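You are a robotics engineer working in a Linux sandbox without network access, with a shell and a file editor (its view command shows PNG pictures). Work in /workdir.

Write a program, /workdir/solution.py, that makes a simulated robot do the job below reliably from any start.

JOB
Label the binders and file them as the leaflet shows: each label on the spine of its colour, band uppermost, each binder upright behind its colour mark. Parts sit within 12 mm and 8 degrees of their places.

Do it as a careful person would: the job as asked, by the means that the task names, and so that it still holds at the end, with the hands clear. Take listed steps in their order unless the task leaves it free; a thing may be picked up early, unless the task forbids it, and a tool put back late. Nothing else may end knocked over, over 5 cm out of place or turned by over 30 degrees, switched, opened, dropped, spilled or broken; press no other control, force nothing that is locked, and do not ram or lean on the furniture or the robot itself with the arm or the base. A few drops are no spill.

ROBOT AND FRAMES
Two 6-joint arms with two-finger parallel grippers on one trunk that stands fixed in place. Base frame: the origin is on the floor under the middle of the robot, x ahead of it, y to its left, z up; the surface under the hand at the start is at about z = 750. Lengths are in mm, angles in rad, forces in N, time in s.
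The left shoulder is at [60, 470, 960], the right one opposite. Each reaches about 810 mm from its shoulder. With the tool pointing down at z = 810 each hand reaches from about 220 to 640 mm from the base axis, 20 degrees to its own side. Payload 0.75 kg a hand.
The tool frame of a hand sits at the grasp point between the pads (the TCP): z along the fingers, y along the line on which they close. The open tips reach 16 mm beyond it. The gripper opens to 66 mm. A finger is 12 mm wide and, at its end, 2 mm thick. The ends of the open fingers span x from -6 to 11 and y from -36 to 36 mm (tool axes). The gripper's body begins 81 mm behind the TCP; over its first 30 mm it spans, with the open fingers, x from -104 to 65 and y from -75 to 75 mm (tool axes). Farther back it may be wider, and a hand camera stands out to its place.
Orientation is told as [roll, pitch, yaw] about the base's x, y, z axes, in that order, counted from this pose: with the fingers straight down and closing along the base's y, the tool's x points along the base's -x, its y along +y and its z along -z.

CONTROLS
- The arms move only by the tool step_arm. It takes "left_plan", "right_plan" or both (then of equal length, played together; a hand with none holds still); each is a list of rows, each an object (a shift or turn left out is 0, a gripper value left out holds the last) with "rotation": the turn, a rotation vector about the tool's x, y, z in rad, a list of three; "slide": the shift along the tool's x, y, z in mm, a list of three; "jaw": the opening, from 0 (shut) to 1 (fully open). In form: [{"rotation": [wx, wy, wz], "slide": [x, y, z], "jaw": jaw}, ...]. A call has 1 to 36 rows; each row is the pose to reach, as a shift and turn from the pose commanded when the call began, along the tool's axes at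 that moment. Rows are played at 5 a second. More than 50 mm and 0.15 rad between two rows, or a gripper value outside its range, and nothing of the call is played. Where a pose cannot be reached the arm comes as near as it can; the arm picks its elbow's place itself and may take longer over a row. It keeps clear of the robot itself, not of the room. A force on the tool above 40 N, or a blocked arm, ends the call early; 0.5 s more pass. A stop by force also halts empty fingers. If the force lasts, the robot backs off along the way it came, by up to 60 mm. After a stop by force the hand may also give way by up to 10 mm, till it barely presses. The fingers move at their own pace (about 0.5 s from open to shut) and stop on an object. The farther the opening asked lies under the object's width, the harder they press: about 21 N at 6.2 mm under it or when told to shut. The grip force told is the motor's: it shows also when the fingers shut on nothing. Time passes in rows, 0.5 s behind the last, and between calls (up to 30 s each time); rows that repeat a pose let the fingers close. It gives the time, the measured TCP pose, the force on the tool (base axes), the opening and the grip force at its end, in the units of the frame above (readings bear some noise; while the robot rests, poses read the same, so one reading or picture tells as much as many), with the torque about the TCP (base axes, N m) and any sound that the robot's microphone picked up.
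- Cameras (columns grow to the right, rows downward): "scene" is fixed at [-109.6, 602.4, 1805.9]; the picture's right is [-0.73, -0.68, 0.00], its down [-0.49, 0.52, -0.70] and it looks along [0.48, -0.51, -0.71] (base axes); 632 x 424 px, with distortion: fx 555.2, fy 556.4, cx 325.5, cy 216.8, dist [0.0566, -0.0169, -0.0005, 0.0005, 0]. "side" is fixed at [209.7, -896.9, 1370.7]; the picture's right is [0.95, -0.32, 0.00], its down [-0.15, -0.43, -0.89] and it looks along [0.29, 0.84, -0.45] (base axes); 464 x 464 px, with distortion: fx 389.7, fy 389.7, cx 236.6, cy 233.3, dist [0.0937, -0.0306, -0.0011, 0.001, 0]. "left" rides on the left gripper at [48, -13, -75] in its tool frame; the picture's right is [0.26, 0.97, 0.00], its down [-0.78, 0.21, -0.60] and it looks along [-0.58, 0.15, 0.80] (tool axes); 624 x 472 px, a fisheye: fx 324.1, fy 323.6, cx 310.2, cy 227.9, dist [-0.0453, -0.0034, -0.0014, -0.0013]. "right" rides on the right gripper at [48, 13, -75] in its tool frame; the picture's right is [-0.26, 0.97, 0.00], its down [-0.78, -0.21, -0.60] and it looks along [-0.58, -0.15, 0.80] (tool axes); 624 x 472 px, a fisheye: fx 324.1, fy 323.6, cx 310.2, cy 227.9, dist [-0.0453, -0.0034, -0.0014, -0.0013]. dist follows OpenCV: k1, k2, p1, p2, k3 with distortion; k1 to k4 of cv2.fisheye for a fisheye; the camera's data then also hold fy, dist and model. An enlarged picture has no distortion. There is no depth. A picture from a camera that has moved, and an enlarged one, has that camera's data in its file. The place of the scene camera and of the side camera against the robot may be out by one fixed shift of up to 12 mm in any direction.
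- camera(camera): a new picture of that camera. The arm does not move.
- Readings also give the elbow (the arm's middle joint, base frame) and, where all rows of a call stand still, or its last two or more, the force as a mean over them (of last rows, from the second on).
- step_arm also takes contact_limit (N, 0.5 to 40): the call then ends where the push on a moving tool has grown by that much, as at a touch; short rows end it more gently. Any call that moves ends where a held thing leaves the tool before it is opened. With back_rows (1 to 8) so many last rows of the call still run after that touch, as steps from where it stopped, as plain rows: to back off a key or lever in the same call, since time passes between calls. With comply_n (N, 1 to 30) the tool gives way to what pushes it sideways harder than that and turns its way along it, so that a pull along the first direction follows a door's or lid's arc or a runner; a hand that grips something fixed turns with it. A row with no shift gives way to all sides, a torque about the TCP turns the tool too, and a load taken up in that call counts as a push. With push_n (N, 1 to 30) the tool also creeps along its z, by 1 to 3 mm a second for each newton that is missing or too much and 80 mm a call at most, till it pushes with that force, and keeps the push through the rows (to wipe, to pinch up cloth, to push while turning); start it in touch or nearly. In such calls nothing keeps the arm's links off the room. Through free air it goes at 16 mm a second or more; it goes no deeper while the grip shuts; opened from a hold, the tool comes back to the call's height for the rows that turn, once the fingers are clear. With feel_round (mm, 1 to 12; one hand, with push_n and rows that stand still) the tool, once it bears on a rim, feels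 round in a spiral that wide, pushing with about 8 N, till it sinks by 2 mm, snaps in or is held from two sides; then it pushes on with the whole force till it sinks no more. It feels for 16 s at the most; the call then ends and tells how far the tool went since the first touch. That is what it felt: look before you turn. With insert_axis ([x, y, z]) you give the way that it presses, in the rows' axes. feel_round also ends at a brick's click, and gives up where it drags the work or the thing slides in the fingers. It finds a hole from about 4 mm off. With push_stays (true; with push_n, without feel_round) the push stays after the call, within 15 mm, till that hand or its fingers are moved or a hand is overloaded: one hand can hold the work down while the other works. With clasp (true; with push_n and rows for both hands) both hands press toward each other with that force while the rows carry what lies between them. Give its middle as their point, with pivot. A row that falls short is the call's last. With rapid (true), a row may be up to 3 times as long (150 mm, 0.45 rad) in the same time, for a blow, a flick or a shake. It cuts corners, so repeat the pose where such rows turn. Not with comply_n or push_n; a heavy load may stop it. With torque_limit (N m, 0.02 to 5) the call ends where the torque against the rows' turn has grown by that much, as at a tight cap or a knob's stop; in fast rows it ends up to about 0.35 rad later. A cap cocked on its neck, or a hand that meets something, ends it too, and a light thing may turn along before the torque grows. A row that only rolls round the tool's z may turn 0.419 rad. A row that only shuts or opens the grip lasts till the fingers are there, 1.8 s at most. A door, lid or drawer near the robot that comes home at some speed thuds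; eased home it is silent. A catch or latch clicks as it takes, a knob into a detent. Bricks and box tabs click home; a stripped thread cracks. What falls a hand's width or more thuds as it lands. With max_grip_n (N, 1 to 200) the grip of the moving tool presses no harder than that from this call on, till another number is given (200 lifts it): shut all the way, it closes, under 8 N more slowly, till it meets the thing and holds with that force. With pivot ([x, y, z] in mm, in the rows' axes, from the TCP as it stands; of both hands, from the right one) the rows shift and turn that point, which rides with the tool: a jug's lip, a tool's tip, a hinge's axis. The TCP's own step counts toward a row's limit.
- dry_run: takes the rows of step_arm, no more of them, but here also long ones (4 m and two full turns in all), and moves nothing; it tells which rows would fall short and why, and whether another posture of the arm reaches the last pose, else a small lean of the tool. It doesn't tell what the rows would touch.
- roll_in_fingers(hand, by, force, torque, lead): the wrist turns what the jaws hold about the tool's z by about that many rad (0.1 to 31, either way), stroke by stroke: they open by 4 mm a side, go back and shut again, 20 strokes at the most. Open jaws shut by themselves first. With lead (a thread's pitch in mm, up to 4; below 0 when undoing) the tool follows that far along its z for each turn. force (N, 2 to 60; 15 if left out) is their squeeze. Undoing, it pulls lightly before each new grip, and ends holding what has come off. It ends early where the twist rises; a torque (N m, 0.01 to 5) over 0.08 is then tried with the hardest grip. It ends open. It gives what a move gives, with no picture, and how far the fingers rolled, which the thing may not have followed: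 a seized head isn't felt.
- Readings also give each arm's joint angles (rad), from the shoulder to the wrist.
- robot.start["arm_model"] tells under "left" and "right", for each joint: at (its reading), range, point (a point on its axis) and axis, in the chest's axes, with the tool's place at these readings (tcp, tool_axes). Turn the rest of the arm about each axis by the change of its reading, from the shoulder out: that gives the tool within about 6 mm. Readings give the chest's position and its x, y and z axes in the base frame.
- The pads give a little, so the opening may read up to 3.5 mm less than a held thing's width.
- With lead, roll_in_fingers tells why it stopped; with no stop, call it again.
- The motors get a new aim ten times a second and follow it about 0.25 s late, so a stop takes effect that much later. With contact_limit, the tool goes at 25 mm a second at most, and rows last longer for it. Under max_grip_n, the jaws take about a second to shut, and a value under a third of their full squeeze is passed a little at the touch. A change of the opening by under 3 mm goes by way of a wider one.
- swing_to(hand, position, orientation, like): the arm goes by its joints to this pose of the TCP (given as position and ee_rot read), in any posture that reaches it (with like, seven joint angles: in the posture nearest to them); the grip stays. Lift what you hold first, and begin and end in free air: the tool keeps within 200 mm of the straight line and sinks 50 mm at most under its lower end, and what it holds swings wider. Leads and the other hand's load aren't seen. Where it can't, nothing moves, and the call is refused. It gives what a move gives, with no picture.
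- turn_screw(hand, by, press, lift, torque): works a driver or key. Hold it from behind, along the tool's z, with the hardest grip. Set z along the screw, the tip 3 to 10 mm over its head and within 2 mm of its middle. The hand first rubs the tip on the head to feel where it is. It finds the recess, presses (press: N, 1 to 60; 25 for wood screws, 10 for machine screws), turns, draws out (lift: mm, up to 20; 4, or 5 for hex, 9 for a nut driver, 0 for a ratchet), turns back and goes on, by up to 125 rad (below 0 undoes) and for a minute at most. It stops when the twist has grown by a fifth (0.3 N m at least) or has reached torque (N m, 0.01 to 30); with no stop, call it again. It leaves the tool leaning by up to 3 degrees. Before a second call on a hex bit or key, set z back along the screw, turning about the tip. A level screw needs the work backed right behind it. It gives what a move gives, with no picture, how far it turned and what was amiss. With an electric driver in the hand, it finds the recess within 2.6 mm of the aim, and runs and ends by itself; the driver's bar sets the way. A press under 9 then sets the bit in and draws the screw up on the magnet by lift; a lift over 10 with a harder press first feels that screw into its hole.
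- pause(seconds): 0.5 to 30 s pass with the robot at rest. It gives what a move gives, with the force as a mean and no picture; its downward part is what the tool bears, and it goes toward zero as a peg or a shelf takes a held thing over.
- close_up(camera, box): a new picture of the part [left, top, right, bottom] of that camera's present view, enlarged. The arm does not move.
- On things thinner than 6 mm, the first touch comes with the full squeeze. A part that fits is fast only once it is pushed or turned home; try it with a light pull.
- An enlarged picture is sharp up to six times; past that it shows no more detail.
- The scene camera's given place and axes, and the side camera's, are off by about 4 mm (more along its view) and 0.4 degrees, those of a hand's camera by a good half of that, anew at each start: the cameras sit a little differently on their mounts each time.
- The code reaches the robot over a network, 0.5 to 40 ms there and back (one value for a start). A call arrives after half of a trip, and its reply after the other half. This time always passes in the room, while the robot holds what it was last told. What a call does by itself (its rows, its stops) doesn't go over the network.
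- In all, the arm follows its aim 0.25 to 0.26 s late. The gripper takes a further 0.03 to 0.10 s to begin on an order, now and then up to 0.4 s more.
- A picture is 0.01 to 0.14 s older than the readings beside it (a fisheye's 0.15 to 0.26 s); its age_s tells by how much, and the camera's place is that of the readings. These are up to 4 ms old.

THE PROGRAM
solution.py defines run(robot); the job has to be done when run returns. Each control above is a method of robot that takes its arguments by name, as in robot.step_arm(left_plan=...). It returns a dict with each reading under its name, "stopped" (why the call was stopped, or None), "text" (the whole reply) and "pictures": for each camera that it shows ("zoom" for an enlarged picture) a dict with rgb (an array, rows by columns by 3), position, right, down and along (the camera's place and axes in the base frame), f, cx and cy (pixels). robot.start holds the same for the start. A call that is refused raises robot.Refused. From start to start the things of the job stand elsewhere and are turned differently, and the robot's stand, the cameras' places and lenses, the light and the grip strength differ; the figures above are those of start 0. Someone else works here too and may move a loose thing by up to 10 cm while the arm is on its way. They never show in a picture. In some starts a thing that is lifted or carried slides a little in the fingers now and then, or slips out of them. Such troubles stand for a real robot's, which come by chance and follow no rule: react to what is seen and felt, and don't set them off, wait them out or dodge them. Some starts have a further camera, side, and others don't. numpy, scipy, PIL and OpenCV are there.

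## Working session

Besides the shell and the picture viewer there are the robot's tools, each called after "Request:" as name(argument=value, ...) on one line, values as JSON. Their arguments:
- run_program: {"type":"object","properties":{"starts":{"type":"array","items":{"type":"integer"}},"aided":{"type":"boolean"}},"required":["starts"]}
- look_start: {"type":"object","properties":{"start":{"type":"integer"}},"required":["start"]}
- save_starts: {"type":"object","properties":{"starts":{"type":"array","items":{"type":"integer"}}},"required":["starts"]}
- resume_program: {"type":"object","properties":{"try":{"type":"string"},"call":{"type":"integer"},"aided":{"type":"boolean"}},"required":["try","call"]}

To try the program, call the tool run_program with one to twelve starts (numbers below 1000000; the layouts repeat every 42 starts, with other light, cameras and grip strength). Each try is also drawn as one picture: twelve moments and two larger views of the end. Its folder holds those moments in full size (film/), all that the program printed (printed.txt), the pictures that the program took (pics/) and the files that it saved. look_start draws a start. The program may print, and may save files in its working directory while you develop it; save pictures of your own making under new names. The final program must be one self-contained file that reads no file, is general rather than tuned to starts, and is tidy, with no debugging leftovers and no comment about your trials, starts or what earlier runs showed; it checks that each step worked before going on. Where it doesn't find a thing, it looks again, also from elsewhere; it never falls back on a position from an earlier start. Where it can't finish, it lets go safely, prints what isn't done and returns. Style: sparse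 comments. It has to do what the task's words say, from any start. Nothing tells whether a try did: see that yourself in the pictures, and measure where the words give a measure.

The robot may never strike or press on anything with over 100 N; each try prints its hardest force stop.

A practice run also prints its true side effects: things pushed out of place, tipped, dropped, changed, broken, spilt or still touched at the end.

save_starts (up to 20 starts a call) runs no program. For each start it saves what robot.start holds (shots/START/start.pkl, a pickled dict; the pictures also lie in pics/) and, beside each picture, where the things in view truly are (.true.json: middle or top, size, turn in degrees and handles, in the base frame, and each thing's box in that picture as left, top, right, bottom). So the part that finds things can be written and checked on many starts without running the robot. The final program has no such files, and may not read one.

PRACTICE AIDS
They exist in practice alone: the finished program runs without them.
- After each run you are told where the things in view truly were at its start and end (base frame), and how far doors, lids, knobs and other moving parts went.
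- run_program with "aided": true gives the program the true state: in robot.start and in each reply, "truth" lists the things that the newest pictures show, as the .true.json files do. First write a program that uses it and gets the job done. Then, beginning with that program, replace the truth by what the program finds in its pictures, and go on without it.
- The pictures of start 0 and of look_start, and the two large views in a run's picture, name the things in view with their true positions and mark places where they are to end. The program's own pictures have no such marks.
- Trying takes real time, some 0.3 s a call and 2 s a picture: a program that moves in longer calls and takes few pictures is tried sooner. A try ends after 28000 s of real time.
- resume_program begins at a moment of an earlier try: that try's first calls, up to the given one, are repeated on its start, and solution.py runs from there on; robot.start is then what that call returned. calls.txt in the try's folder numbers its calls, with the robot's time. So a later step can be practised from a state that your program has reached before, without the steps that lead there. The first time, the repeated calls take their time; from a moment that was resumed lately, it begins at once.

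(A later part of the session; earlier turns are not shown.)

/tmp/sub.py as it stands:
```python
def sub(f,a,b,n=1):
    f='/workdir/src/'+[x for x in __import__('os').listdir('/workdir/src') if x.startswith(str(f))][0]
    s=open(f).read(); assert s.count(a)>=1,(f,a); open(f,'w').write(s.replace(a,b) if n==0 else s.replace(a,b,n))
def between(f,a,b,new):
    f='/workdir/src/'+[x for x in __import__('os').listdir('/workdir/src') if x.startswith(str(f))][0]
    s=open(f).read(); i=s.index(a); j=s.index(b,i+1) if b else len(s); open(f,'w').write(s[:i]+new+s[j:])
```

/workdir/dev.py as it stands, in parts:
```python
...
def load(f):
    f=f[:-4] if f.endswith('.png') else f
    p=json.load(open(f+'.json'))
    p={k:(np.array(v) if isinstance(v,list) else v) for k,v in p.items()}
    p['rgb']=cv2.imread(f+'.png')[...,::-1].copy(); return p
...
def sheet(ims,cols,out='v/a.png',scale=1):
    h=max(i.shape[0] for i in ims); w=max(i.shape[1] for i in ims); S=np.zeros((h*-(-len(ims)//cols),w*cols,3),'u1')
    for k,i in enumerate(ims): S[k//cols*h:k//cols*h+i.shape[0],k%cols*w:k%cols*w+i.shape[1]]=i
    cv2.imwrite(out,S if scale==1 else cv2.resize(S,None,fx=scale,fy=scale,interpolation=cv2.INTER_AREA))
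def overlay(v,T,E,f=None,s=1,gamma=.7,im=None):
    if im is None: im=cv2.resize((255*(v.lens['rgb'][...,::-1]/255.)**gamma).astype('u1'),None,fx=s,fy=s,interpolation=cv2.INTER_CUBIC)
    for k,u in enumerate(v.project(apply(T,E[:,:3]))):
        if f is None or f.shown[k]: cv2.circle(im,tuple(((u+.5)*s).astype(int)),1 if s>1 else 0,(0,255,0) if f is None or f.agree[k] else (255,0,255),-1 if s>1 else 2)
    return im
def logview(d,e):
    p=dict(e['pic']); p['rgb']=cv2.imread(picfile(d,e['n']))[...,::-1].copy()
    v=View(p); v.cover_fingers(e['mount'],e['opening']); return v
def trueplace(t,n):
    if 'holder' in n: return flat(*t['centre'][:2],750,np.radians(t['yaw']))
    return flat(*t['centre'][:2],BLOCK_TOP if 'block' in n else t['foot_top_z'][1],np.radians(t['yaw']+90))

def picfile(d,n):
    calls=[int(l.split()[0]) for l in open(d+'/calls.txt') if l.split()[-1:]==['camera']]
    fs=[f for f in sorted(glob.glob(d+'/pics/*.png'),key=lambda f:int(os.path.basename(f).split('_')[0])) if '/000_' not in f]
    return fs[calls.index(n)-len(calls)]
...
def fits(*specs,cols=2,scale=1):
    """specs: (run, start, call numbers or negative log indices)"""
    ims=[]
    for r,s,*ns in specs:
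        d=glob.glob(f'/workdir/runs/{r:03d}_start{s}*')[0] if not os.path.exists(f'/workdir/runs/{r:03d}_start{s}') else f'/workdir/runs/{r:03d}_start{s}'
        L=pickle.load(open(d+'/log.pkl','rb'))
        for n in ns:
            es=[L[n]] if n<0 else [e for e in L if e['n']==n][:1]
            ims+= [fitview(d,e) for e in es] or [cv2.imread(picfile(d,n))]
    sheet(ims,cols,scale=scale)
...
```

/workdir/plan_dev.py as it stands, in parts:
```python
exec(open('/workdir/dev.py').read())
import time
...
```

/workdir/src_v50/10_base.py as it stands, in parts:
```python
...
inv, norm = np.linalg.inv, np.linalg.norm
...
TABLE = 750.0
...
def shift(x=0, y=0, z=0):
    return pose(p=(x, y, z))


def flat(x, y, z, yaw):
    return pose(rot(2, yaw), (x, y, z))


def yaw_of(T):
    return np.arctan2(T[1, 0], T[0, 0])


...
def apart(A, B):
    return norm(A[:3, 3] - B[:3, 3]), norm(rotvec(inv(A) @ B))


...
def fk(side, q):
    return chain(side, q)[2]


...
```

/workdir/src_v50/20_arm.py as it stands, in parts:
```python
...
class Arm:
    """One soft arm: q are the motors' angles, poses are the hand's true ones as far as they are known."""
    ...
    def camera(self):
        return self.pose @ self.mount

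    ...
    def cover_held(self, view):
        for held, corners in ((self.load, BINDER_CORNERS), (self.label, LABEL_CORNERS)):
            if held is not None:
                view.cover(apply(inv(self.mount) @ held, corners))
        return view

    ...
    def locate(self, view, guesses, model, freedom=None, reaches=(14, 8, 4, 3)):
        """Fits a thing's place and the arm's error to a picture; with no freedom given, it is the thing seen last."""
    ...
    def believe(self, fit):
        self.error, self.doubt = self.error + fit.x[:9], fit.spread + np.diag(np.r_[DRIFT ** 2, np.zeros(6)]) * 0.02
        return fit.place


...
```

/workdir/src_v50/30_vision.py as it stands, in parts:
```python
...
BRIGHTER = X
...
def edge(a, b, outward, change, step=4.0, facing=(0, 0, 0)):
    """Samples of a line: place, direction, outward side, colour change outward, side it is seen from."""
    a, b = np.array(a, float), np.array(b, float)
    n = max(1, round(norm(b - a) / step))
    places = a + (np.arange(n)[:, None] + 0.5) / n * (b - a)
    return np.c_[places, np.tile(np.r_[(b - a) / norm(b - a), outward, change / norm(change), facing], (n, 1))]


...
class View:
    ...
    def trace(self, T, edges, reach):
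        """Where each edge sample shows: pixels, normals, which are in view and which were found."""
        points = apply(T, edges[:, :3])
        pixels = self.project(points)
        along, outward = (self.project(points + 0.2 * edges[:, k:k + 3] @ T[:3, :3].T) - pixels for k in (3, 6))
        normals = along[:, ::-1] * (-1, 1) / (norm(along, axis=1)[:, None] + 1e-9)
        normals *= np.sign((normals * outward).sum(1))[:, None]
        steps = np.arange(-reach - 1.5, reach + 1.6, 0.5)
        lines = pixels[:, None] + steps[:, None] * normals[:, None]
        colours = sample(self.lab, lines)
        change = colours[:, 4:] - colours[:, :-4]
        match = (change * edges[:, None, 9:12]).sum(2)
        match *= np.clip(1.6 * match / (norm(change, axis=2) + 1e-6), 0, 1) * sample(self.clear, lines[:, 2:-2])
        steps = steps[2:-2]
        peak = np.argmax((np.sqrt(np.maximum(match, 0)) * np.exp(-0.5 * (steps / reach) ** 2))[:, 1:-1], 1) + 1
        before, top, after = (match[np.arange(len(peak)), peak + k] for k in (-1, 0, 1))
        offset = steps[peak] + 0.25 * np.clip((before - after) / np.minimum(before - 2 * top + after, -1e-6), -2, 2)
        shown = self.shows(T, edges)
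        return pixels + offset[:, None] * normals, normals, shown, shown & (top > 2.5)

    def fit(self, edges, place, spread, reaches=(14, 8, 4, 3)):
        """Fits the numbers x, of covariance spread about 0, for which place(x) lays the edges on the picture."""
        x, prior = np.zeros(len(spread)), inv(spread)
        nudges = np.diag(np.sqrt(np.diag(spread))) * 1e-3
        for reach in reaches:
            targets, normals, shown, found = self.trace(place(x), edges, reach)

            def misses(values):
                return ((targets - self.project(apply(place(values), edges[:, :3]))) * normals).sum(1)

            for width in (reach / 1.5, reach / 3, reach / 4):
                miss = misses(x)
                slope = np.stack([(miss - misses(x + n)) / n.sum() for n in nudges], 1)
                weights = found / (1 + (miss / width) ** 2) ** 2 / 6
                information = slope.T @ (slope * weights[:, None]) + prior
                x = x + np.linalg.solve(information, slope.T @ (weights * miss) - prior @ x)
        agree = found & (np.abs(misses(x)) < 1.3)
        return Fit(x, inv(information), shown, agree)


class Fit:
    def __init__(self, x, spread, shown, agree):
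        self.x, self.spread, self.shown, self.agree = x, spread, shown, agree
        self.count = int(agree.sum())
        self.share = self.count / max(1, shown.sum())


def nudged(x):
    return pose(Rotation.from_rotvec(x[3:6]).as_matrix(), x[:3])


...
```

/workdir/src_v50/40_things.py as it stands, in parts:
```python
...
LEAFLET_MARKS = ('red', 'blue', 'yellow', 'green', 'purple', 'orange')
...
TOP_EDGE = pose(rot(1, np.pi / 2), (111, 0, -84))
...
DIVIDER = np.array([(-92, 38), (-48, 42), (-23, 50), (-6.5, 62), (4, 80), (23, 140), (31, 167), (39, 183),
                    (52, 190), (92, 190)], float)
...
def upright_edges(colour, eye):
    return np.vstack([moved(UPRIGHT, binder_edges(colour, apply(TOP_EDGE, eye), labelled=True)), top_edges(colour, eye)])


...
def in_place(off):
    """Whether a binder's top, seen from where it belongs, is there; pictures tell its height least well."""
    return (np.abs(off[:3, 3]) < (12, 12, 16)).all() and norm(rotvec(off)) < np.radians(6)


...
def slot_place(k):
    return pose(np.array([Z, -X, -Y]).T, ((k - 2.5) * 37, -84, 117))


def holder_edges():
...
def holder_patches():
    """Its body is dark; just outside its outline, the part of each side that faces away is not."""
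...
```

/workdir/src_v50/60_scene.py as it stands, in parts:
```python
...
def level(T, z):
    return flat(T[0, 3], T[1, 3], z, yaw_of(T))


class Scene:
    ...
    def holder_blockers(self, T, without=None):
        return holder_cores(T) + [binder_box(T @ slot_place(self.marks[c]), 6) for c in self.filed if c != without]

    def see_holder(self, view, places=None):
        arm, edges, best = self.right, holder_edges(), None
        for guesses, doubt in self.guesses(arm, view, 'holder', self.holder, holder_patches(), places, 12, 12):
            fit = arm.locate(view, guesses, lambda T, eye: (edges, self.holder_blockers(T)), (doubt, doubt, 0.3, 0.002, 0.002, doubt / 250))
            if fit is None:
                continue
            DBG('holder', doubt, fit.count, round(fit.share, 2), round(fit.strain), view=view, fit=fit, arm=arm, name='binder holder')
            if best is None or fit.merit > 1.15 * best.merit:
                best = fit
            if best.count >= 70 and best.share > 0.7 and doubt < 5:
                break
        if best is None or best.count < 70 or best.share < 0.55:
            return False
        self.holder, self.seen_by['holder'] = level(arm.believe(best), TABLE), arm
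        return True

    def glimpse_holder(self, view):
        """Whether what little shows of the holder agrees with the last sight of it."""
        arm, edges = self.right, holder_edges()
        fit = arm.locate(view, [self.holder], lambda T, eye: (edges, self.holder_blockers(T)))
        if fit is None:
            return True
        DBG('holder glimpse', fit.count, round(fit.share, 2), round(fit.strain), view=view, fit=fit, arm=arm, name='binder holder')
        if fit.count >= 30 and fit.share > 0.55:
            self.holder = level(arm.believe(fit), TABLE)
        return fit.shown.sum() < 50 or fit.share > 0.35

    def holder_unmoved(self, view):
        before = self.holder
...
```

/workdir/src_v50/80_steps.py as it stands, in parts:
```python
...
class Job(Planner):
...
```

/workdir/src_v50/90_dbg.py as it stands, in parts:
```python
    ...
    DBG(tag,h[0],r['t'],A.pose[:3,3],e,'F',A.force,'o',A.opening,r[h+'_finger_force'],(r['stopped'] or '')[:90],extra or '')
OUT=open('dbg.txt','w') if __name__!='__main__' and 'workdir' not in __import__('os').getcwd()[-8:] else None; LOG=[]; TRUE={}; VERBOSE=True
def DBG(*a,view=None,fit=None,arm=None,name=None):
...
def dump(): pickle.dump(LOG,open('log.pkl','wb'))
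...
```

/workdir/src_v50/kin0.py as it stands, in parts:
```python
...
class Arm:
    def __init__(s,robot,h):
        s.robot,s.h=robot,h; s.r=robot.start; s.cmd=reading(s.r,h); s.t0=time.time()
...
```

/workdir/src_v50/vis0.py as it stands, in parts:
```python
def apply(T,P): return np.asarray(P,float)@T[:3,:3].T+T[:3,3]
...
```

View /workdir/v/a.png

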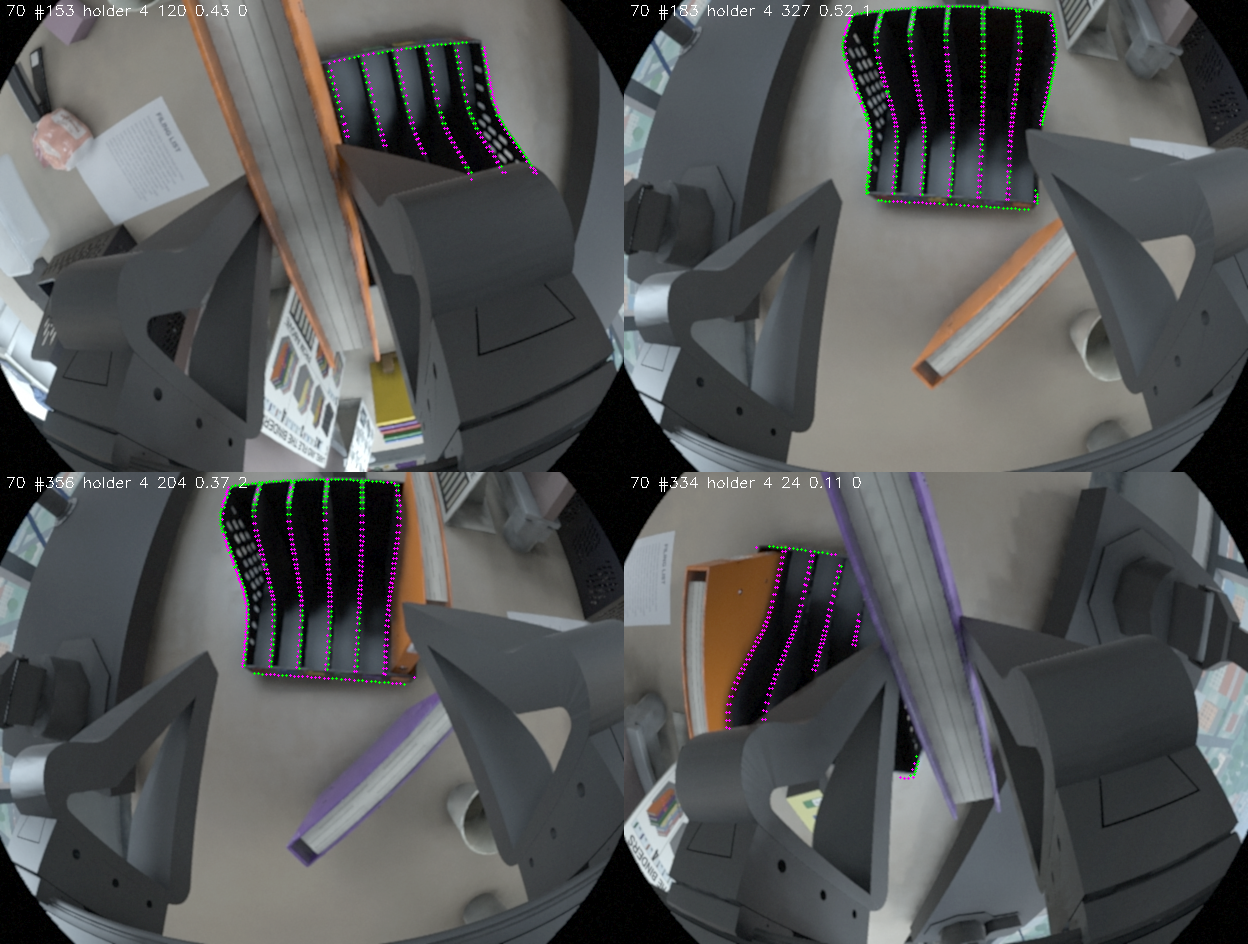

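```bash
cd /workdir; sed -n '/^def holder_edges/,$p' src/40_things.py; sed -n '1,75p' src/30_vision.py; sed -n '/    def search/,/    def trace/p' src/30_vision.py; sed -n '/^def viewpoint(/,/^def by_cost/p' src/50_plan.py | head -80;  python3 - <<'E'
exec(open('dev.py').read())
d='/workdir/runs/051_start70'
ims=[cv2.resize((255*np.clip(cv2.imread(picfile(d,n))/110.,0,1)**.5).astype('u1')[b[1]:b[3],b[0]:b[2]],None,fx=2,fy=2) for n,b in ((356,(200,0,460,230)),(153,(300,20,560,250)))]
sheet(ims,2)
E
```

```text
def holder_edges():
    parts = []
    for k in range(7):
        for side in (-1, 1):
            x = (k - 3) * 37 + 1.5 * side
            outer = abs(x) > 112
            for (y0, z0), (y1, z1) in zip(DIVIDER, DIVIDER[1:]):
                parts.append(edge((x, y0, z0), (x, y1, z1), side * X, BRIGHTER * (1 if outer else -1),
                                  4 if outer else 8, -side * X * outer))
    for y, z in ((-92, 38), (92, 190)):
        out = np.sign(y) * Y
        parts.append(edge((-110, y, z), (110, y, z), out, BRIGHTER, 4, -out))
        parts.append(edge((-110, y, 0), (110, y, 0), -Z, BRIGHTER, 6, out))
    for side in (-1, 1):
        parts.append(edge((112.5 * side, -90, 0), (112.5 * side, 90, 0), -Z, BRIGHTER, 6, side * X))
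    return np.vstack(parts)


def holder_boxes(T):
    return [box(T, (-112.5, y, 0), (112.5, 92, z)) for y, z in ((-92, 48), (-23, 80), (4, 140), (23, 190))]


def holder_cores(T):
    return [box(T, (-110, 42, 2), (110, 90, 180)), box(T, (-110, 20, 2), (110, 90, 115)), box(T, (-110, -90, 2), (110, 90, 33))]


def holder_patches():
    """Its body is dark; just outside its outline, the part of each side that faces away is not."""
    rim = [(x, y, z) for x in (-105, 105) for y, z in DIVIDER[[0, 1, 3, 5, 8, 9]] * (0.92, 0.93)]
    body = rim + [(x, y, z) for x in (-100, -50, 0, 50, 100) for y, z in ((-84, 30), (84, 180), (84, 8), (0, 60))]
    beyond = [(x * 1.2, y, z) for x, y, z in rim] + [(x, y, z) for x in (-100, -50, 0, 50, 100) for y, z in ((-112, 40), (108, 195))]
    beyond += [(x, y, 0) for x in (-130, 130) for y in (-80, 0, 80)] + [(x, y, 0) for x in (-90, 0, 90) for y in (-110, 110)]
    return [(np.array(body, float), 'dark', 1), (np.array(beyond, float), 'dark', -0.75)]


# ------------------------------------------------------------------- vision

MOUNT = {'left': pose(Rotation.from_rotvec(np.radians([-31.14, -23.97, 72.44])).as_matrix(), (47.7, -12.65, -75.5)),
         'right': pose(Rotation.from_rotvec(np.radians([-25.67, -33.35, 100.81])).as_matrix(), (47.7, 12.65, -75.5))}
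TINTS = {'red': (40, 40, 24), 'orange': (54, 45, 57), 'yellow': (70, 55, 98), 'green': (48, 33, 153),
         'blue': (40, 46, 285), 'purple': (37, 44, 304), 'liner': (82, 38, 106)}
LAB = {name: np.array([light, chroma * np.cos(np.radians(hue)), chroma * np.sin(np.radians(hue))])
       for name, (light, chroma, hue) in TINTS.items()}
LAB['white'] = np.array([88.0, 0, 0])
BRIGHTER = X
FINGER = np.array([(8.2, 0, 15.3), (-0.7, 0, 15.3), (-27.4, 8.5, -45), (8.2, 5.6, 15.3), (16.6, 21.7, -25)])


def sample(image, pixels):
    shape, n = pixels.shape[:-1], pixels.size // 2
    padded = np.zeros((-(-n // 1000) * 1000, 2), 'f4')
    padded[:n] = pixels.reshape(-1, 2)
    values = cv2.remap(image, padded.reshape(-1, 1000, 2), None, cv2.INTER_LINEAR)
    return values.reshape(len(padded), -1)[:n].reshape(shape + image.shape[2:])


def edge(a, b, outward, change, step=4.0, facing=(0, 0, 0)):
    """Samples of a line: place, direction, outward side, colour change outward, side it is seen from."""
    a, b = np.array(a, float), np.array(b, float)
    n = max(1, round(norm(b - a) / step))
    places = a + (np.arange(n)[:, None] + 0.5) / n * (b - a)
    return np.c_[places, np.tile(np.r_[(b - a) / norm(b - a), outward, change / norm(change), facing], (n, 1))]


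def moved(T, edges):
    out = edges.copy()
    out[:, :3] = apply(T, edges[:, :3])
    for k in (3, 6, 12):
        out[:, k:k + 3] = edges[:, k:k + 3] @ T[:3, :3].T
    return out


def patch(xs, ys, zs, kind=None, weight=0):
    """Points at which a kind of colour is expected or, with a negative weight, not expected."""
    points = np.stack(np.meshgrid(xs, ys, zs), -1).reshape(-1, 3).astype(float)
    return points, kind, weight


def box(T, low, high):
    low, high = np.array(low, float), np.array(high, float)
    return T @ shift(*(low + high) / 2), (high - low) / 2


def pierce(start, way, half):
    """Where rays enter a box about the origin (infinite where they miss it), and along which axis."""
    near, far = (-np.copysign(half, way) - start) / way, (np.copysign(half, way) - start) / way
    depth = near.max(-1)
    return np.where(np.maximum(depth, 0) < far.min(-1), depth, np.inf), near.argmax(-1)


def free_depth(eye, ways, boxes):
    depths = [pierce(apply(inv(T), eye), ways @ T[:3, :3] + 1e-9, half)[0] for T, half in boxes]
    return np.min(depths + [np.full(len(ways), np.inf)], 0)


def hidden(eye, points, boxes):
    return free_depth(eye, points - eye, boxes) < 1


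class View:
    """A picture of a hand camera; points are given in the camera's frame."""

    def __init__(self, picture):
        self.lens = picture
        self.lab = cv2.GaussianBlur(cv2.cvtColor(picture['rgb'].astype('f4') / 255, cv2.COLOR_RGB2Lab), (0, 0), 0.7)
        self.clear = np.zeros(self.lab.shape[:2], 'u1')
        cv2.circle(self.clear, (int(picture['cx']), int(picture['cy'])), 305, 1, -1)
        self.clear[:4] = self.clear[-4:] = self.clear[:, :4] = self.clear[:, -4:] = 0

    def project(self, points):
    def search(self, camera, patches, guesses, grain, keep=4):
        """The best few of many places (x, y, z, yaw) of a level thing, each refined, by its colours."""
        distance = np.median(norm(guesses[:, :3] - camera[:3, 3], axis=1))
        signs = {kind: ((2 * self.likeness(kind) - 1) * self.clear).astype('f4') for _, kind, _ in patches}
        random = np.random.default_rng(0)

        def score(places, blur):
            maps = {k: cv2.GaussianBlur(m, (0, 0), max(0.6, blur * self.lens['f'] / distance)) for k, m in signs.items()}
            T = np.tile(np.eye(4, dtype='f4'), (len(places), 1, 1))
            T[:, :3, :3], T[:, :3, 3] = rot(2, places[:, 3]), places[:, :3]
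            T = inv(camera).astype('f4') @ T
            return sum(weight * sample(maps[kind], self.project(apply(T, points).astype('f4'))).mean(1)
                       for points, kind, weight in patches)

        scores, best = np.concatenate([score(part, grain / 3) for part in np.array_split(guesses, len(guesses) // 8000 + 1)]), []
        for _ in range(keep):
            best.append(guesses[np.argmax(scores)])
            near = norm(guesses[:, :2] - best[-1][:2], axis=1) < 2.1 * grain
            scores[near & (np.abs(wrap(guesses[:, 3] - best[-1][3])) < 0.5)] = -9
        best = np.array(best)
        for spread in grain * 0.6 ** np.arange(1, 6):
            tries = best[:, None] + random.normal(size=(keep, 150, 4)) * spread * [1, 1, 0.6, 0.01]
            tries[:, 0] = best
            scores = score(tries.reshape(-1, 4), spread / 3).reshape(keep, -1)
            best = tries[np.arange(keep), scores.argmax(1)]
        return best[np.argsort(-scores.max(1))]

    def shows(self, T, edges):
        points = apply(T, edges[:, :3])
        return (sample(self.clear, self.project(points)) > 0) & (((edges[:, 12:] @ T[:3, :3].T) * points).sum(1) <= 0)

    def trace(self, T, edges, reach):
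def viewpoint(arm, points, boxes, distance, avoid, seed, slant):
    """A tool pose from which the open hand's camera sees the points, away from the given places."""
    random, middle, n = np.random.default_rng(seed), points.mean(0), 1500
    toward = np.c_[random.normal(size=(n, 2)) * (0.4 - 0.3 * norm(slant)), -np.ones(n)] + random.choice([-1, 1], (n, 1)) * slant
    toward /= norm(toward, axis=1)[:, None]
    across = np.cross(toward, rot(2, random.uniform(-np.pi, np.pi, n))[:, 0])
    across /= norm(across, axis=1)[:, None]
    T = np.tile(np.eye(4), (n, 1, 1))
    T[:, :3, :3] = np.stack([np.cross(across, toward), across, toward], -1) @ rot(1, random.uniform(0.15, 0.45, n))
    T[:, :3, 3] = middle - toward * distance * random.uniform(0.9, 1.15, (n, 1)) - T[:, :3, :3] @ arm.mount[:3, 3]
    q = arm.ik(T)
    usable = (slack(q) > 0.15) & (q[:, 4] > 0.4) & (gaps(*balls(arm, q, 66), boxes).min(1) > 30)
    T, q = T[usable], q[usable]
    if not len(T):
        raise Trouble(f'the {arm.side} hand finds no place to look from')
    view = arm.blank_view(arm.widest or arm.opening)
    shown = sample(view.clear, view.project(apply(inv(T @ arm.mount), points))).mean(1)
    score = shown - 0.08 * np.abs(q - arm.q).max(1)
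    for k, tool in enumerate(T):
        score[k] -= hidden(apply(tool, arm.mount[:3, 3]), points[::4], boxes[len(ROOM):]).mean()
    for place in avoid:
        score += np.minimum(norm(T[:, :2, 3] - place[:2, 3], axis=1), 0.7 * distance) / distance
    return T[np.argmax(score)]


def viewpoint_with_load(arm, near, edges, blockers, boxes, avoid, seed):
    """A tool pose close to near from which many of the edges show past the held binder."""
    random, n = np.random.default_rng(seed), 2500
    spread = np.linspace(0, 1.3, n)[:, None] * (random.normal(size=(n, 6)) + (0, 0, 0, -0.6, 0, 0.5))
    T = np.tile(near, (n, 1, 1))
    T[:, :3, :3] = Rotation.from_rotvec(spread[:, :3] * (0.2, 0.2, 0)).as_matrix() @ rot(2, spread[:, 2] * 1.2) @ near[:3, :3]
    T[:, :3, 3] += spread[:, 3:] * (120, 120, 60)
    q = arm.ik(T)
    usable = (slack(q) > 0.1) & (q[:, 4] > 0.3) & (lever(arm, T) < max(40, lever(arm, near[None])[0]))
    usable[usable] = gaps(*balls(arm, q[usable], arm.opening, arm.load), boxes).min(1) > 25
    T, q = np.concatenate([near[None], T[usable][:400]]), np.vstack([arm.ik(near), q[usable][:400]])
    view = arm.blank_view(arm.opening)
    counts = np.array([(view.shows(inv(camera), edges) & ~hidden(camera[:3, 3], edges[:, :3], blockers)).sum()
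                       for camera in T @ arm.mount])
    to_near, from_here = ((np.abs(q - end) * (1.5, 1, 0.7, 1, 1, 0.6)).max(1) for end in (q[0], arm.q))
    score = np.minimum(counts / 65, 1) - 0.45 * to_near - 0.25 * from_here
    for place in avoid:
        score += np.minimum(norm(T[:, :3, 3] - place[:3, 3], axis=1), 120) / 120
    best = np.argmax(score); DBG('  look past', usable.sum(), 3 * counts[0], 3 * counts[best], T[best, :3, 3] - near[:3, 3], np.degrees(q[best] - q[0]))
    return T[np.argmax(score)]


TIP = shift(-3.7, 0, -15.3)


def lifted(T, height):
    return shift(z=height) @ T


def backed(T, distance):
    return T @ shift(z=-distance)


def spine_grip(lean):
    return grasp((0, 0, -23), lean) @ TIP


def label_grip(lean):
    return grasp((-19, 0, -4.5), lean) @ TIP


def tipping_sense(binder, rim):
    return 2 - (rim - upper_rim(binder)) % 4


def tipped(binder, rim=TOP):
    """Poses of a standing binder that is tipped about a lower corner to bring this rim up, and then lifted."""
    upper, sense = upper_rim(binder), tipping_sense(binder, rim)
    corner = RIMS[upper] @ shift(-sense * DEPTHS[rim] / 2, 0, -DEPTHS[upper])
    way = [binder @ corner @ pose(rot(1, -sense * angle)) @ inv(corner) for angle in np.radians([12, 24, 36, 48])]
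    return np.array(way + [lifted(way[-1], 35)])


def righted(binder, rim):
    """Poses of a leaning binder that is swung up about its foot until it hangs with this rim uppermost."""
```

View /workdir/v/a.png

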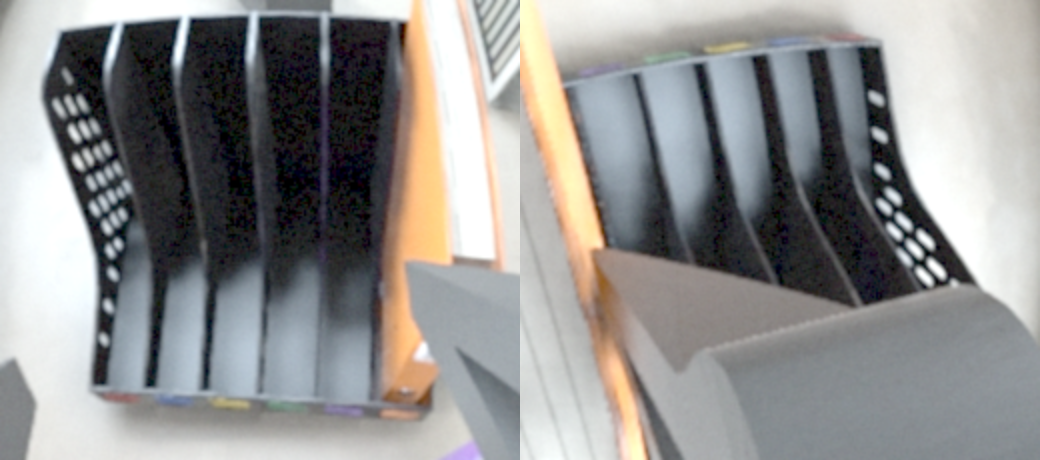

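```bash
cd /workdir; cat > /tmp/h2.py <<'E'
exec(open('/workdir/dev.py').read())
import pickle,sys,time
def cases():
    out=[]
    for d in sorted(glob.glob('/workdir/runs/051_*')+glob.glob('/workdir/runs/026_*')):
        L=pickle.load(open(d+'/log.pkl','rb')); seen=set(); mine=[]
        for e in L:
            if e['tag'][0]!='holder' or e['n'] in seen: continue
            seen.add(e['n'])
            if 'binder holder' not in e['true']: continue
            H=trueplace(e['true']['binder holder'],'holder')
            filed=[c for k,c in enumerate(LEAFLET_MARKS) if c+' binder' in e['true'] and norm(apply(H@slot_place(k),(0,0,-84))-e['true'][c+' binder']['centre'])<16]
            was=e['place']@inv(nudged(e['x'][9:]))
            if e['tag'][1]==21 or apart(was,H)[0]>22: continue
            mine.append(dict(d=d,n=e['n'],H=H,filed=filed,was=level(was,TABLE),first=e['tag'][1],e={k:e[k] for k in ('pic','n','side','q','error','doubt','opening','mount','load')}))
        step=max(1,len(mine)//(30 if 'start70' in d else 11)); out+=mine[::step]
    return out
def scene(c):
    e=c['e']; S=Job.__new__(Job); A=Arm.__new__(Arm); A.__dict__.update(side='right',q=e['q'],error=e['error'].copy(),doubt=e['doubt'].copy(),mount=e['mount'],load=e['load'],label=None,opening=e['opening'])
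    S.right=A; S.holder=c['was']; S.filed=set(c['filed']); S.seen_by={'holder':A} if c['first']==4 else {}; S.marks={k:i for i,k in enumerate(LEAFLET_MARKS)}; S.binders={}
    return S,A.cover_held(logview(c['d'],e))
LOGS=[]
def DBG(*a,**k): LOGS.append((a,k.get('fit')))
def one(a):
    c,move=a; S,v=scene(c); LOGS.clear(); t=time.time()
    if move is not None: S.holder=S.holder@flat(*move)
    ok=S.see_holder(v); D=inv(c['H'])@S.holder
    return ok,D[0,3],D[1,3],np.degrees(yaw_of(D)),time.time()-t,[l[0][1:] for l in LOGS]
if __name__=='__main__':
    if not os.path.exists('/tmp/hcases.pkl'): pickle.dump(cases(),open('/tmp/hcases.pkl','wb'))
    C=pickle.load(open('/tmp/hcases.pkl','rb')); mode=sys.argv[1]
    rng=np.random.default_rng(1)
    if mode=='moved':
        C=[c for c in C if c['e']['load'] is None or rng.random()<.4][::2]
        M=[(*(lambda a,r:(r*np.cos(a),r*np.sin(a)))(rng.uniform(0,6.3),rng.uniform(30,90)),0,rng.normal()*.12) if k%3 else (37*(-1)**k,0,0,0) for k in range(len(C))]
    else: M=[None]*len(C)
    from multiprocessing import Pool
    R=Pool(2).map(one,list(zip(C,M)),4); pickle.dump((C,M,R),open(f'/tmp/hres_{mode}.pkl','wb'))
    bad=lambda r:r[0] and (abs(r[1])>8 or abs(r[2])>14 or abs(r[3])>2.5)
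    print(len(C),'ok',sum(r[0] for r in R),'wrong',sum(bad(r) for r in R),'time',np.mean([r[4] for r in R]).round(1),'rms',np.sqrt(np.mean([np.square(r[1:4]) for r in R if r[0] and not bad(r)],0)).round(2))
    k=0
    for c,m,r in zip(C,M,R):
        if bad(r) or (not r[0] and len(sys.argv)>2):
            k+=1
            if k<=30: print(c['d'][14:].replace('start',''),c['n'],len(c['filed']),'L'*(c['e']['load'] is not None),'WRONG' if r[0] else 'miss',np.round(r[1:4]) if r[0] else '',' '.join('/'.join(str(x) for x in l) for l in r[5])[:130])
E
export OMP_NUM_THREADS=1 OPENBLAS_NUM_THREADS=1; time python3 /tmp/h2.py same; sed -n '/^def slot_place/,/^def /p;/^def in_place/,/^def /p;/^def upright_patches/,/^def /p;/^def binder_box/,/^def /p' src/[45]0_*.py; cat runs/051_start*/dbg.txt | grep '^filed' | awk '{printf "%s/%s ",$3,$4}' | cut -c1-900
```

```text
222 ok 118 wrong 8 time 0.7 rms [2.3 4.7 0.6]
051_46 1159 5 L WRONG [  4. -17.   2.] 4/69/0.64/1 10/83/0.78/1 21/48/0.51/0
051_46 1303 5  WRONG [  4. -17.   3.] 4/85/0.69/1 10/88/0.72/1 21/92/0.75/0
051_48 799 6  WRONG [-36. -72.   2.] 4/4/1.0/0 10/4/1.0/0 21/99/0.97/1
051_55 765 6  WRONG [-8. -3.  1.] 4/54/1.0/0 10/103/0.96/2 21/103/0.96/1
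051_58 1516 5  WRONG [-72.   1.   1.] 4/19/0.37/4 10/48/0.53/1 21/70/0.65/1
051_70 796 4 L WRONG [ -6. -14.   0.] 4/139/0.53/1 10/159/0.6/0 21/145/0.55/0
051_70 982 5 L WRONG [-10.  -4.  -0.] 4/95/0.51/2 10/92/0.65/1 21/88/0.63/0
051_70 1006 6  WRONG [-76.  -2.  -0.] 4/43/0.91/0 10/43/0.91/0 21/79/0.74/0
def upright_patches(colour):
    along = np.arange(-70, 71, 20)
    return [patch(along, 0, [-40, -110, -180], colour, 1), patch(along, 0, [-250, 40], colour, -0.5),
            patch([-105, 105], 0, [-40, -110, -180], colour, -0.5)]


def upper_rim(T):
def in_place(off):
    """Whether a binder's top, seen from where it belongs, is there; pictures tell its height least well."""
    return (np.abs(off[:3, 3]) < (12, 12, 16)).all() and norm(rotvec(off)) < np.radians(6)


def binder_box(T, grow=0.0):
def binder_box(T, grow=0.0):
    return box(T, np.array([-111, -11, -168]) - grow, np.array([111, 11, 0]) + grow)


def slot_place(k):
def slot_place(k):
    return pose(np.array([Z, -X, -Y]).T, ((k - 2.5) * 37, -84, 117))


def holder_edges():
156/0.99 142/0.99 116/0.99 117/0.98 132/0.99 122/0.98 172/0.98 110/0.98 167/1.0 142/0.99 109/1.0 120/0.98 94/0.91 152/0.92 86/1.0 125/0.81 128/0.96 136/0.64 71/0.32 84/0.44 37/0.2 58/0.31 83/0.42 33/0.18 39/0.17 9/0.05 10/0.05 7/0.04 19/0.1 13/0.07 165/0.97 176/0.94 156/0.85 111/0.76 134/1.0 121/0.77 127/0.94 140/0.75 166/0.88 104/0.53 162/0.81 195/0.84 114/0.77 111/0.77 111/0.77 136/0.99 110/0.76 110/0.76 109/0.77 110/0.82 106/0.75 111/0.8 115/0.86 107/0.81 45/0.35 108/0.41 7/0.08 76/0.5 128/0.53 88/0.33 
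real	1m18.245s
user	2m29.479s
sys	0m1.268s
```

```bash
cd /workdir; python3 - <<'E'
exec(open('/tmp/sub.py').read())
sub(30,'''    """Samples of a line: place, direction, outward side, colour change outward, side it is seen from."""''',
'''    """Samples of a line: place, direction, outward side, colour change outward (zero: any in brightness), side it is seen from."""''')
sub(30,"change / norm(change), facing]","change / (norm(change) or 1), facing]")
sub(30,"match = (change * edges[:, None, 9:12]).sum(2)\n","match = np.where(edges[:, None, 9:12].any(2), (change * edges[:, None, 9:12]).sum(2), np.abs(change[..., 0]))\n")
sub(30,"return Fit(x, inv(information), shown, agree)","return Fit(x, inv(information), shown, found, agree)")
sub(30,"""    def __init__(self, x, spread, shown, agree):
        self.x, self.spread, self.shown, self.agree = x, spread, shown, agree""","""    def __init__(self, x, spread, shown, found, agree):
        self.x, self.spread, self.shown, self.found, self.agree = x, spread, shown, found, agree""")
between(40,"def holder_edges():","    for y, z in ((-92, 38), (92, 190)):",'''def holder_edges():
    """What lies behind a divider may be darker or brighter than its top, as the light falls."""
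    parts = []
    for k, side, ((y0, z0), (y1, z1)) in product(range(-3, 4), (-1, 1), zip(DIVIDER, DIVIDER[1:])):
        line = (k * 37 + 1.5 * side, y0, z0), (k * 37 + 1.5 * side, y1, z1), side * X
        if k == 3 * side:
            parts.append(edge(*line, BRIGHTER, 4, -side * X))
        else:
            parts += [edge(*line, -BRIGHTER, 8, side * X), edge(*line, 0 * BRIGHTER, 8, -side * X)]
''')
between(60,"    def see_holder(self","    def glimpse_holder",'''    def see_holder(self, view, places=None):
        """Looks for the holder; the binders in it have to show in their slots."""
        arm, edges, best = self.right, holder_edges(), None
        for guesses, doubt in self.guesses(arm, view, 'holder', self.holder, holder_patches(), places, 12, 12):
            fit = arm.locate(view, guesses, lambda T, eye: (edges, self.holder_blockers(T)), (doubt, doubt, 0.3, 0.002, 0.002, doubt / 250))
            if fit is None or fit.count < 25:
                continue
            due = (fit.found | fit.shown & (fit.edges[:, 9] > 0)).sum()
            fit.support, due = np.sum([(fit.count, due)] + [self.in_slot(view, colour, fit.place) for colour in self.filed], 0)
            fit.share, fit.merit = fit.support / due, fit.support ** 2 / due - fit.strain / 2
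            DBG('holder', doubt, fit.count, fit.support, round(fit.share, 2), round(fit.strain), view=view, fit=fit, arm=arm, name='binder holder')
            if best is None or fit.merit > 1.2 * best.merit:
                best = fit
            if best.support >= 70 and best.share > 0.7 and doubt < 5:
                break
        if best is None or best.support < 70 or best.share < 0.5:
            return False
        self.holder, self.seen_by['holder'] = level(arm.believe(best), TABLE), arm
        return True

    def in_slot(self, view, colour, holder):
        """How many edge samples show a binder upright in its slot, and how many should."""
        top = holder @ slot_place(self.marks[colour]) @ TOP_EDGE
        fit = self.right.locate(view, [top @ shift(0, y) for y in (0, -6, 6)],
                                lambda T, eye: (upright_edges(colour, eye), self.holder_blockers(holder, colour)), (5, 4, 4, 0.02, 0.04, 0.02))
        return (0, 0) if fit is None else (fit.count * in_place(inv(top) @ fit.place), fit.shown.sum())

''')
E
export OMP_NUM_THREADS=1 OPENBLAS_NUM_THREADS=1; time python3 /tmp/h2.py same v
```

```text
222 ok 209 wrong 13 time 0.9 rms [2.7 5.2 0.6]
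026_10 150 0 L miss  
026_10 266 1 L miss  21/36/39/0.24/0
026_10 382 2 L miss  21/33/44/0.17/0
026_2 144 0 L miss  
026_20 556 3 L miss  21/64/123/0.32/0
026_25 153 0 L miss  10/68/68/0.99/0
026_25 514 3 L miss  
026_3 144 0 L miss  
026_3 261 1 L miss  
026_5 127 0 L miss  
026_5 488 3 L miss  
026_5 609 4 L miss  
051_42 1297 6  WRONG [ 16. -12.   2.] 4/26/624/0.66/1 10/67/789/0.73/0 21/67/792/0.73/0
051_42 1300 6  WRONG [ -8. -12.   2.] 4/30/769/0.61/6 10/32/895/0.71/1 21/28/804/0.69/0
051_46 1091 5 L WRONG [-11. -19.   1.] 4/41/416/0.55/4 10/44/432/0.65/1 21/43/464/0.64/0
051_48 799 6  miss  21/99/463/0.38/1
051_58 1293 5  WRONG [-16.  12.   1.] 10/51/726/0.78/1 21/60/389/0.39/0
051_58 1349 5  WRONG [-15.  11.   2.] 10/50/703/0.73/1 21/68/391/0.4/1
051_58 1404 5  WRONG [-13.  11.   1.] 10/48/721/0.79/1 21/32/342/0.36/0
051_58 1430 5 L WRONG [-9.  5.  1.] 4/32/589/0.57/2 10/57/676/0.65/0 21/53/696/0.64/0
051_58 1460 5  WRONG [-13.  12.   1.] 10/52/711/0.77/1 21/63/379/0.4/1
051_58 1486 5 L WRONG [-9.  5.  1.] 4/32/580/0.57/2 10/53/691/0.67/0 21/52/710/0.66/0
051_58 1516 5  WRONG [-13.  12.   1.] 10/48/684/0.75/1 21/70/397/0.42/1
051_70 165 0 L WRONG [ -1. -14.   1.] 4/154/154/0.59/1 10/178/178/0.71/0 21/173/173/0.68/0
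051_70 337 1 L WRONG [-12.   1.   1.] 4/96/96/0.61/0 10/116/116/0.74/1 21/107/107/0.66/1
051_70 1006 6  WRONG [-10.  -3.  -0.] 4/44/1019/0.67/0 10/65/999/0.66/0 21/79/535/0.42/0
real	1m41.186s
user	3m16.692s
sys	0m0.757s
```

```bash
cd /workdir; cat > /tmp/h3.py <<'E'
import sys; sys.argv=sys.argv[:1]+sys.argv[1:]
exec(open('/tmp/h2.py').read().split("if __name__")[0])
C=pickle.load(open('/tmp/hcases.pkl','rb')); ims=[]
for spec in sys.argv[1:]:
    r,s,n=spec.split(':')[:3]; c=[c for c in C if c['d'].endswith(f'{r}_start{s}') and c['n']==int(n)][0]
    S,v=scene(c); LOGS.clear(); A=S.right; e0=A.error.copy(); S.see_holder(v)
    k=int((spec+':-1').split(':')[3]); 
    if LOGS:
        f=LOGS[k][1]; T=inv(shift(*(e0+f.x[:9])[6:])@fk('right',A.q+(e0+f.x[:9])[:6])@A.mount)@f.place; im=overlay(v,T,f.edges,f)
    else: im=overlay(v,inv(A.camera)@c['was'],holder_edges())
    cv2.putText(im,spec,(5,15),0,.5,(255,255,255),1); ims.append(im)
sheet(ims,3 if len(ims)>4 else 2,scale=.8 if len(ims)>4 else 1)
E
python3 /tmp/h3.py 051:70:165:1 051:70:165:0 051:70:337:1 051:58:1293:0 051:42:1297:1 026:10:150
```

```text
(no output)
```

View /workdir/v/a.png

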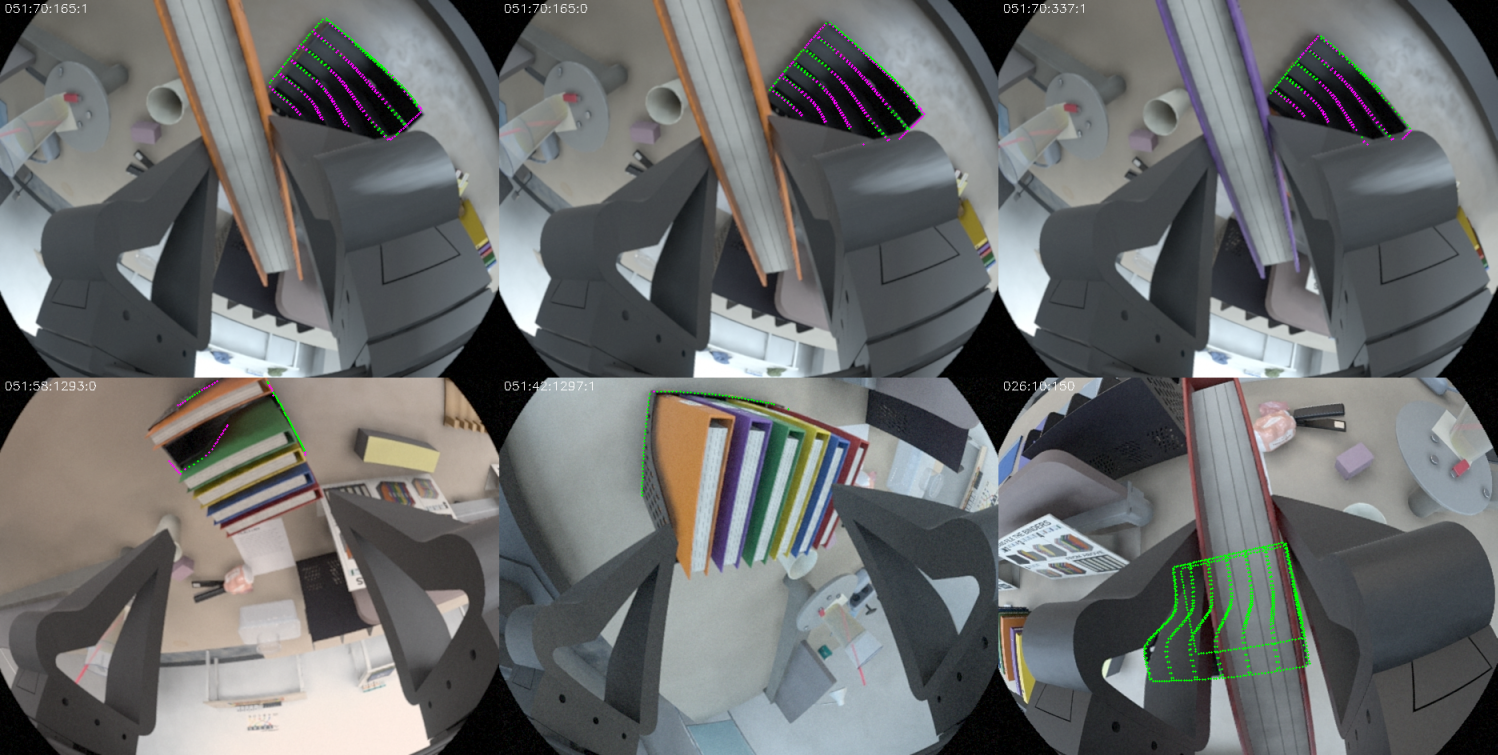

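```bash
cd /workdir; cat > /tmp/h4.py <<'E'
exec(open('/tmp/h2.py').read().split("if __name__")[0])
C=pickle.load(open('/tmp/hcases.pkl','rb')); ims=[]
for r,s,n,b in (('051',70,165,(330,10,530,170)),):
  c=[c for c in C if c['d'].endswith(f'{r}_start{s}') and c['n']==int(n)][0]
  S,v=scene(c); LOGS.clear(); A=S.right; e0=A.error.copy(); print(apply(inv(c['H']),A.camera[:3,3])); S.see_holder(v)
  for k in (0,1):
    f=LOGS[k][1]; T=inv(shift(*(e0+f.x[:9])[6:])@fk('right',A.q+(e0+f.x[:9])[:6])@A.mount)@f.place; im=overlay(v,T,f.edges,f,3,.5)
    ims.append(im[b[1]*3:b[3]*3,b[0]*3:b[2]*3]); print(f.x.round(3)*1000)
sheet(ims,2)
E
python3 /tmp/h4.py
```

```text
[ -91.8 -145.5  541.5]
[    1.    -2.    -4.     4.     3.     2.  -242.   430.  1285.   756. -1089.   -27.     0.     0.     4.]
[  -0.   -1.   -2.    0.    1.   -1.  -50. -115.  598.  560. 1673.  -12.   -0.   -0.   -3.]
```

View /workdir/v/a.png

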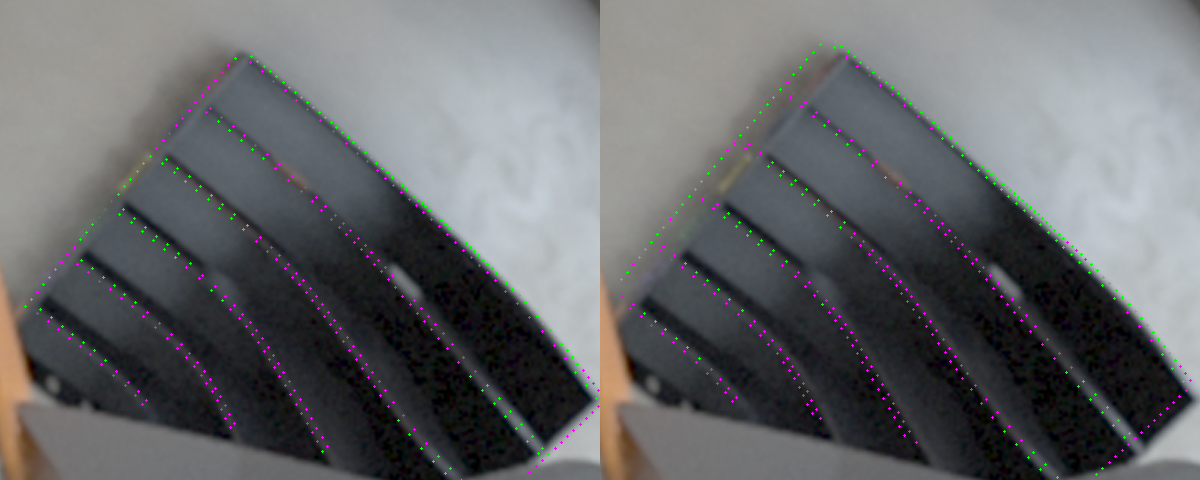

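```bash
cd /workdir; python3 - <<'E'
exec(open('/tmp/sub.py').read())
sub(30,"""        before, top, after = (match[np.arange(len(peak)), peak + k] for k in (-1, 0, 1))
""","""        early, before, top, after, late = (match[np.arange(len(peak)), np.clip(peak + k, 0, len(steps) - 1)] for k in (-6, -1, 0, 1, 6))
""")
sub(30,"shown & (top > 2.5)","shown & (top > 2.5) & (top > SHARP * np.minimum(early, late))")
sub(30,"BRIGHTER = X\n","BRIGHTER = X\nSHARP = 2\n")
E
cat > /tmp/h5.py <<'E'
exec(open('/workdir/dev.py').read())
import pickle,collections
R=collections.defaultdict(list)
for d in sorted(glob.glob('/workdir/runs/051_*')):
    L=[e for e in pickle.load(open(d+'/log.pkl','rb')) if e['n']<750 and e['shown'].sum()>30 and e['agree'].sum()>.55*e['shown'].sum()][::5]
    for e in L:
        v=logview(d,e); x=e['x']; T=inv(shift(*(e['error']+x[:9])[6:])@fk(e['side'],e['q']+(e['error']+x[:9])[:6])@e['mount'])@e['place']
        c=[]
        for SHARP in (0,1.5,2,3):
            c.append((v.trace(T,e['edges'].astype(float),3)[3]&e['agree']).sum())
        R[e['tag'][0]].append(np.array(c)/c[0])
for k,r in R.items(): print(k,len(r),np.mean(r,0).round(2)*100,np.min(r,0).round(2)*100)
E
export OMP_NUM_THREADS=1 OPENBLAS_NUM_THREADS=1; python3 /tmp/h5.py; python3 /tmp/h2.py same | cut -c1-120
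```

```text
block 16 [100. 100. 100. 100.] [100. 100. 100. 100.]
binder 55 [100. 100. 100.  98.] [100.  92.  86.  75.]
label 11 [100. 100. 100. 100.] [100. 100. 100. 100.]
upright 13 [100. 100. 100. 100.] [100. 100. 100.  99.]
holder 21 [100. 100. 100.  99.] [100.  98.  97.  93.]
holder glimpse 7 [100. 100. 100. 100.] [100. 100. 100. 100.]
anyhow 3 [100. 100. 100.  98.] [100. 100. 100.  97.]
filed 4 [100. 100. 100.  99.] [100. 100. 100.  99.]
222 ok 209 wrong 12 time 0.8 rms [2.8 5.  0.6]
051_42 1297 6  WRONG [ 16. -15.   2.] 4/26/620/0.66/1 10/68/790/0.73/0 21/67/790/0.73/0
051_42 1300 6  WRONG [ -8. -12.   2.] 4/30/768/0.61/6 10/32/894/0.71/1 21/28/804/0.69/0
051_46 1091 5 L WRONG [-11. -19.   1.] 4/41/414/0.54/4 10/44/433/0.65/1 21/43/460/0.63/0
051_58 1293 5  WRONG [-16.  12.   1.] 10/50/729/0.78/1 21/59/389/0.4/1
051_58 1349 5  WRONG [-14.  11.   2.] 10/48/703/0.74/1 21/68/386/0.4/1
051_58 1404 5  WRONG [-13.  11.   1.] 10/49/717/0.79/1 21/32/347/0.37/0
051_58 1430 5 L WRONG [-9.  5.  1.] 4/32/558/0.54/2 10/57/677/0.65/0 21/53/691/0.64/0
051_58 1460 5  WRONG [-13.  12.   1.] 10/50/704/0.77/1 21/61/379/0.4/1
051_58 1486 5 L WRONG [-9.  5.  1.] 4/32/574/0.56/2 10/53/696/0.67/0 21/52/706/0.66/0
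051_58 1516 5  WRONG [-13.  12.   1.] 10/47/683/0.75/1 21/71/395/0.41/1
051_70 970 5 L WRONG [-11.  -4.  -2.] 4/68/494/0.67/0 10/77/514/0.7/0 21/80/544/0.73/0
051_70 1006 6  WRONG [-10.  -3.  -0.] 4/42/1012/0.67/0 10/66/985/0.65/0 21/80/538/0.42/0
```

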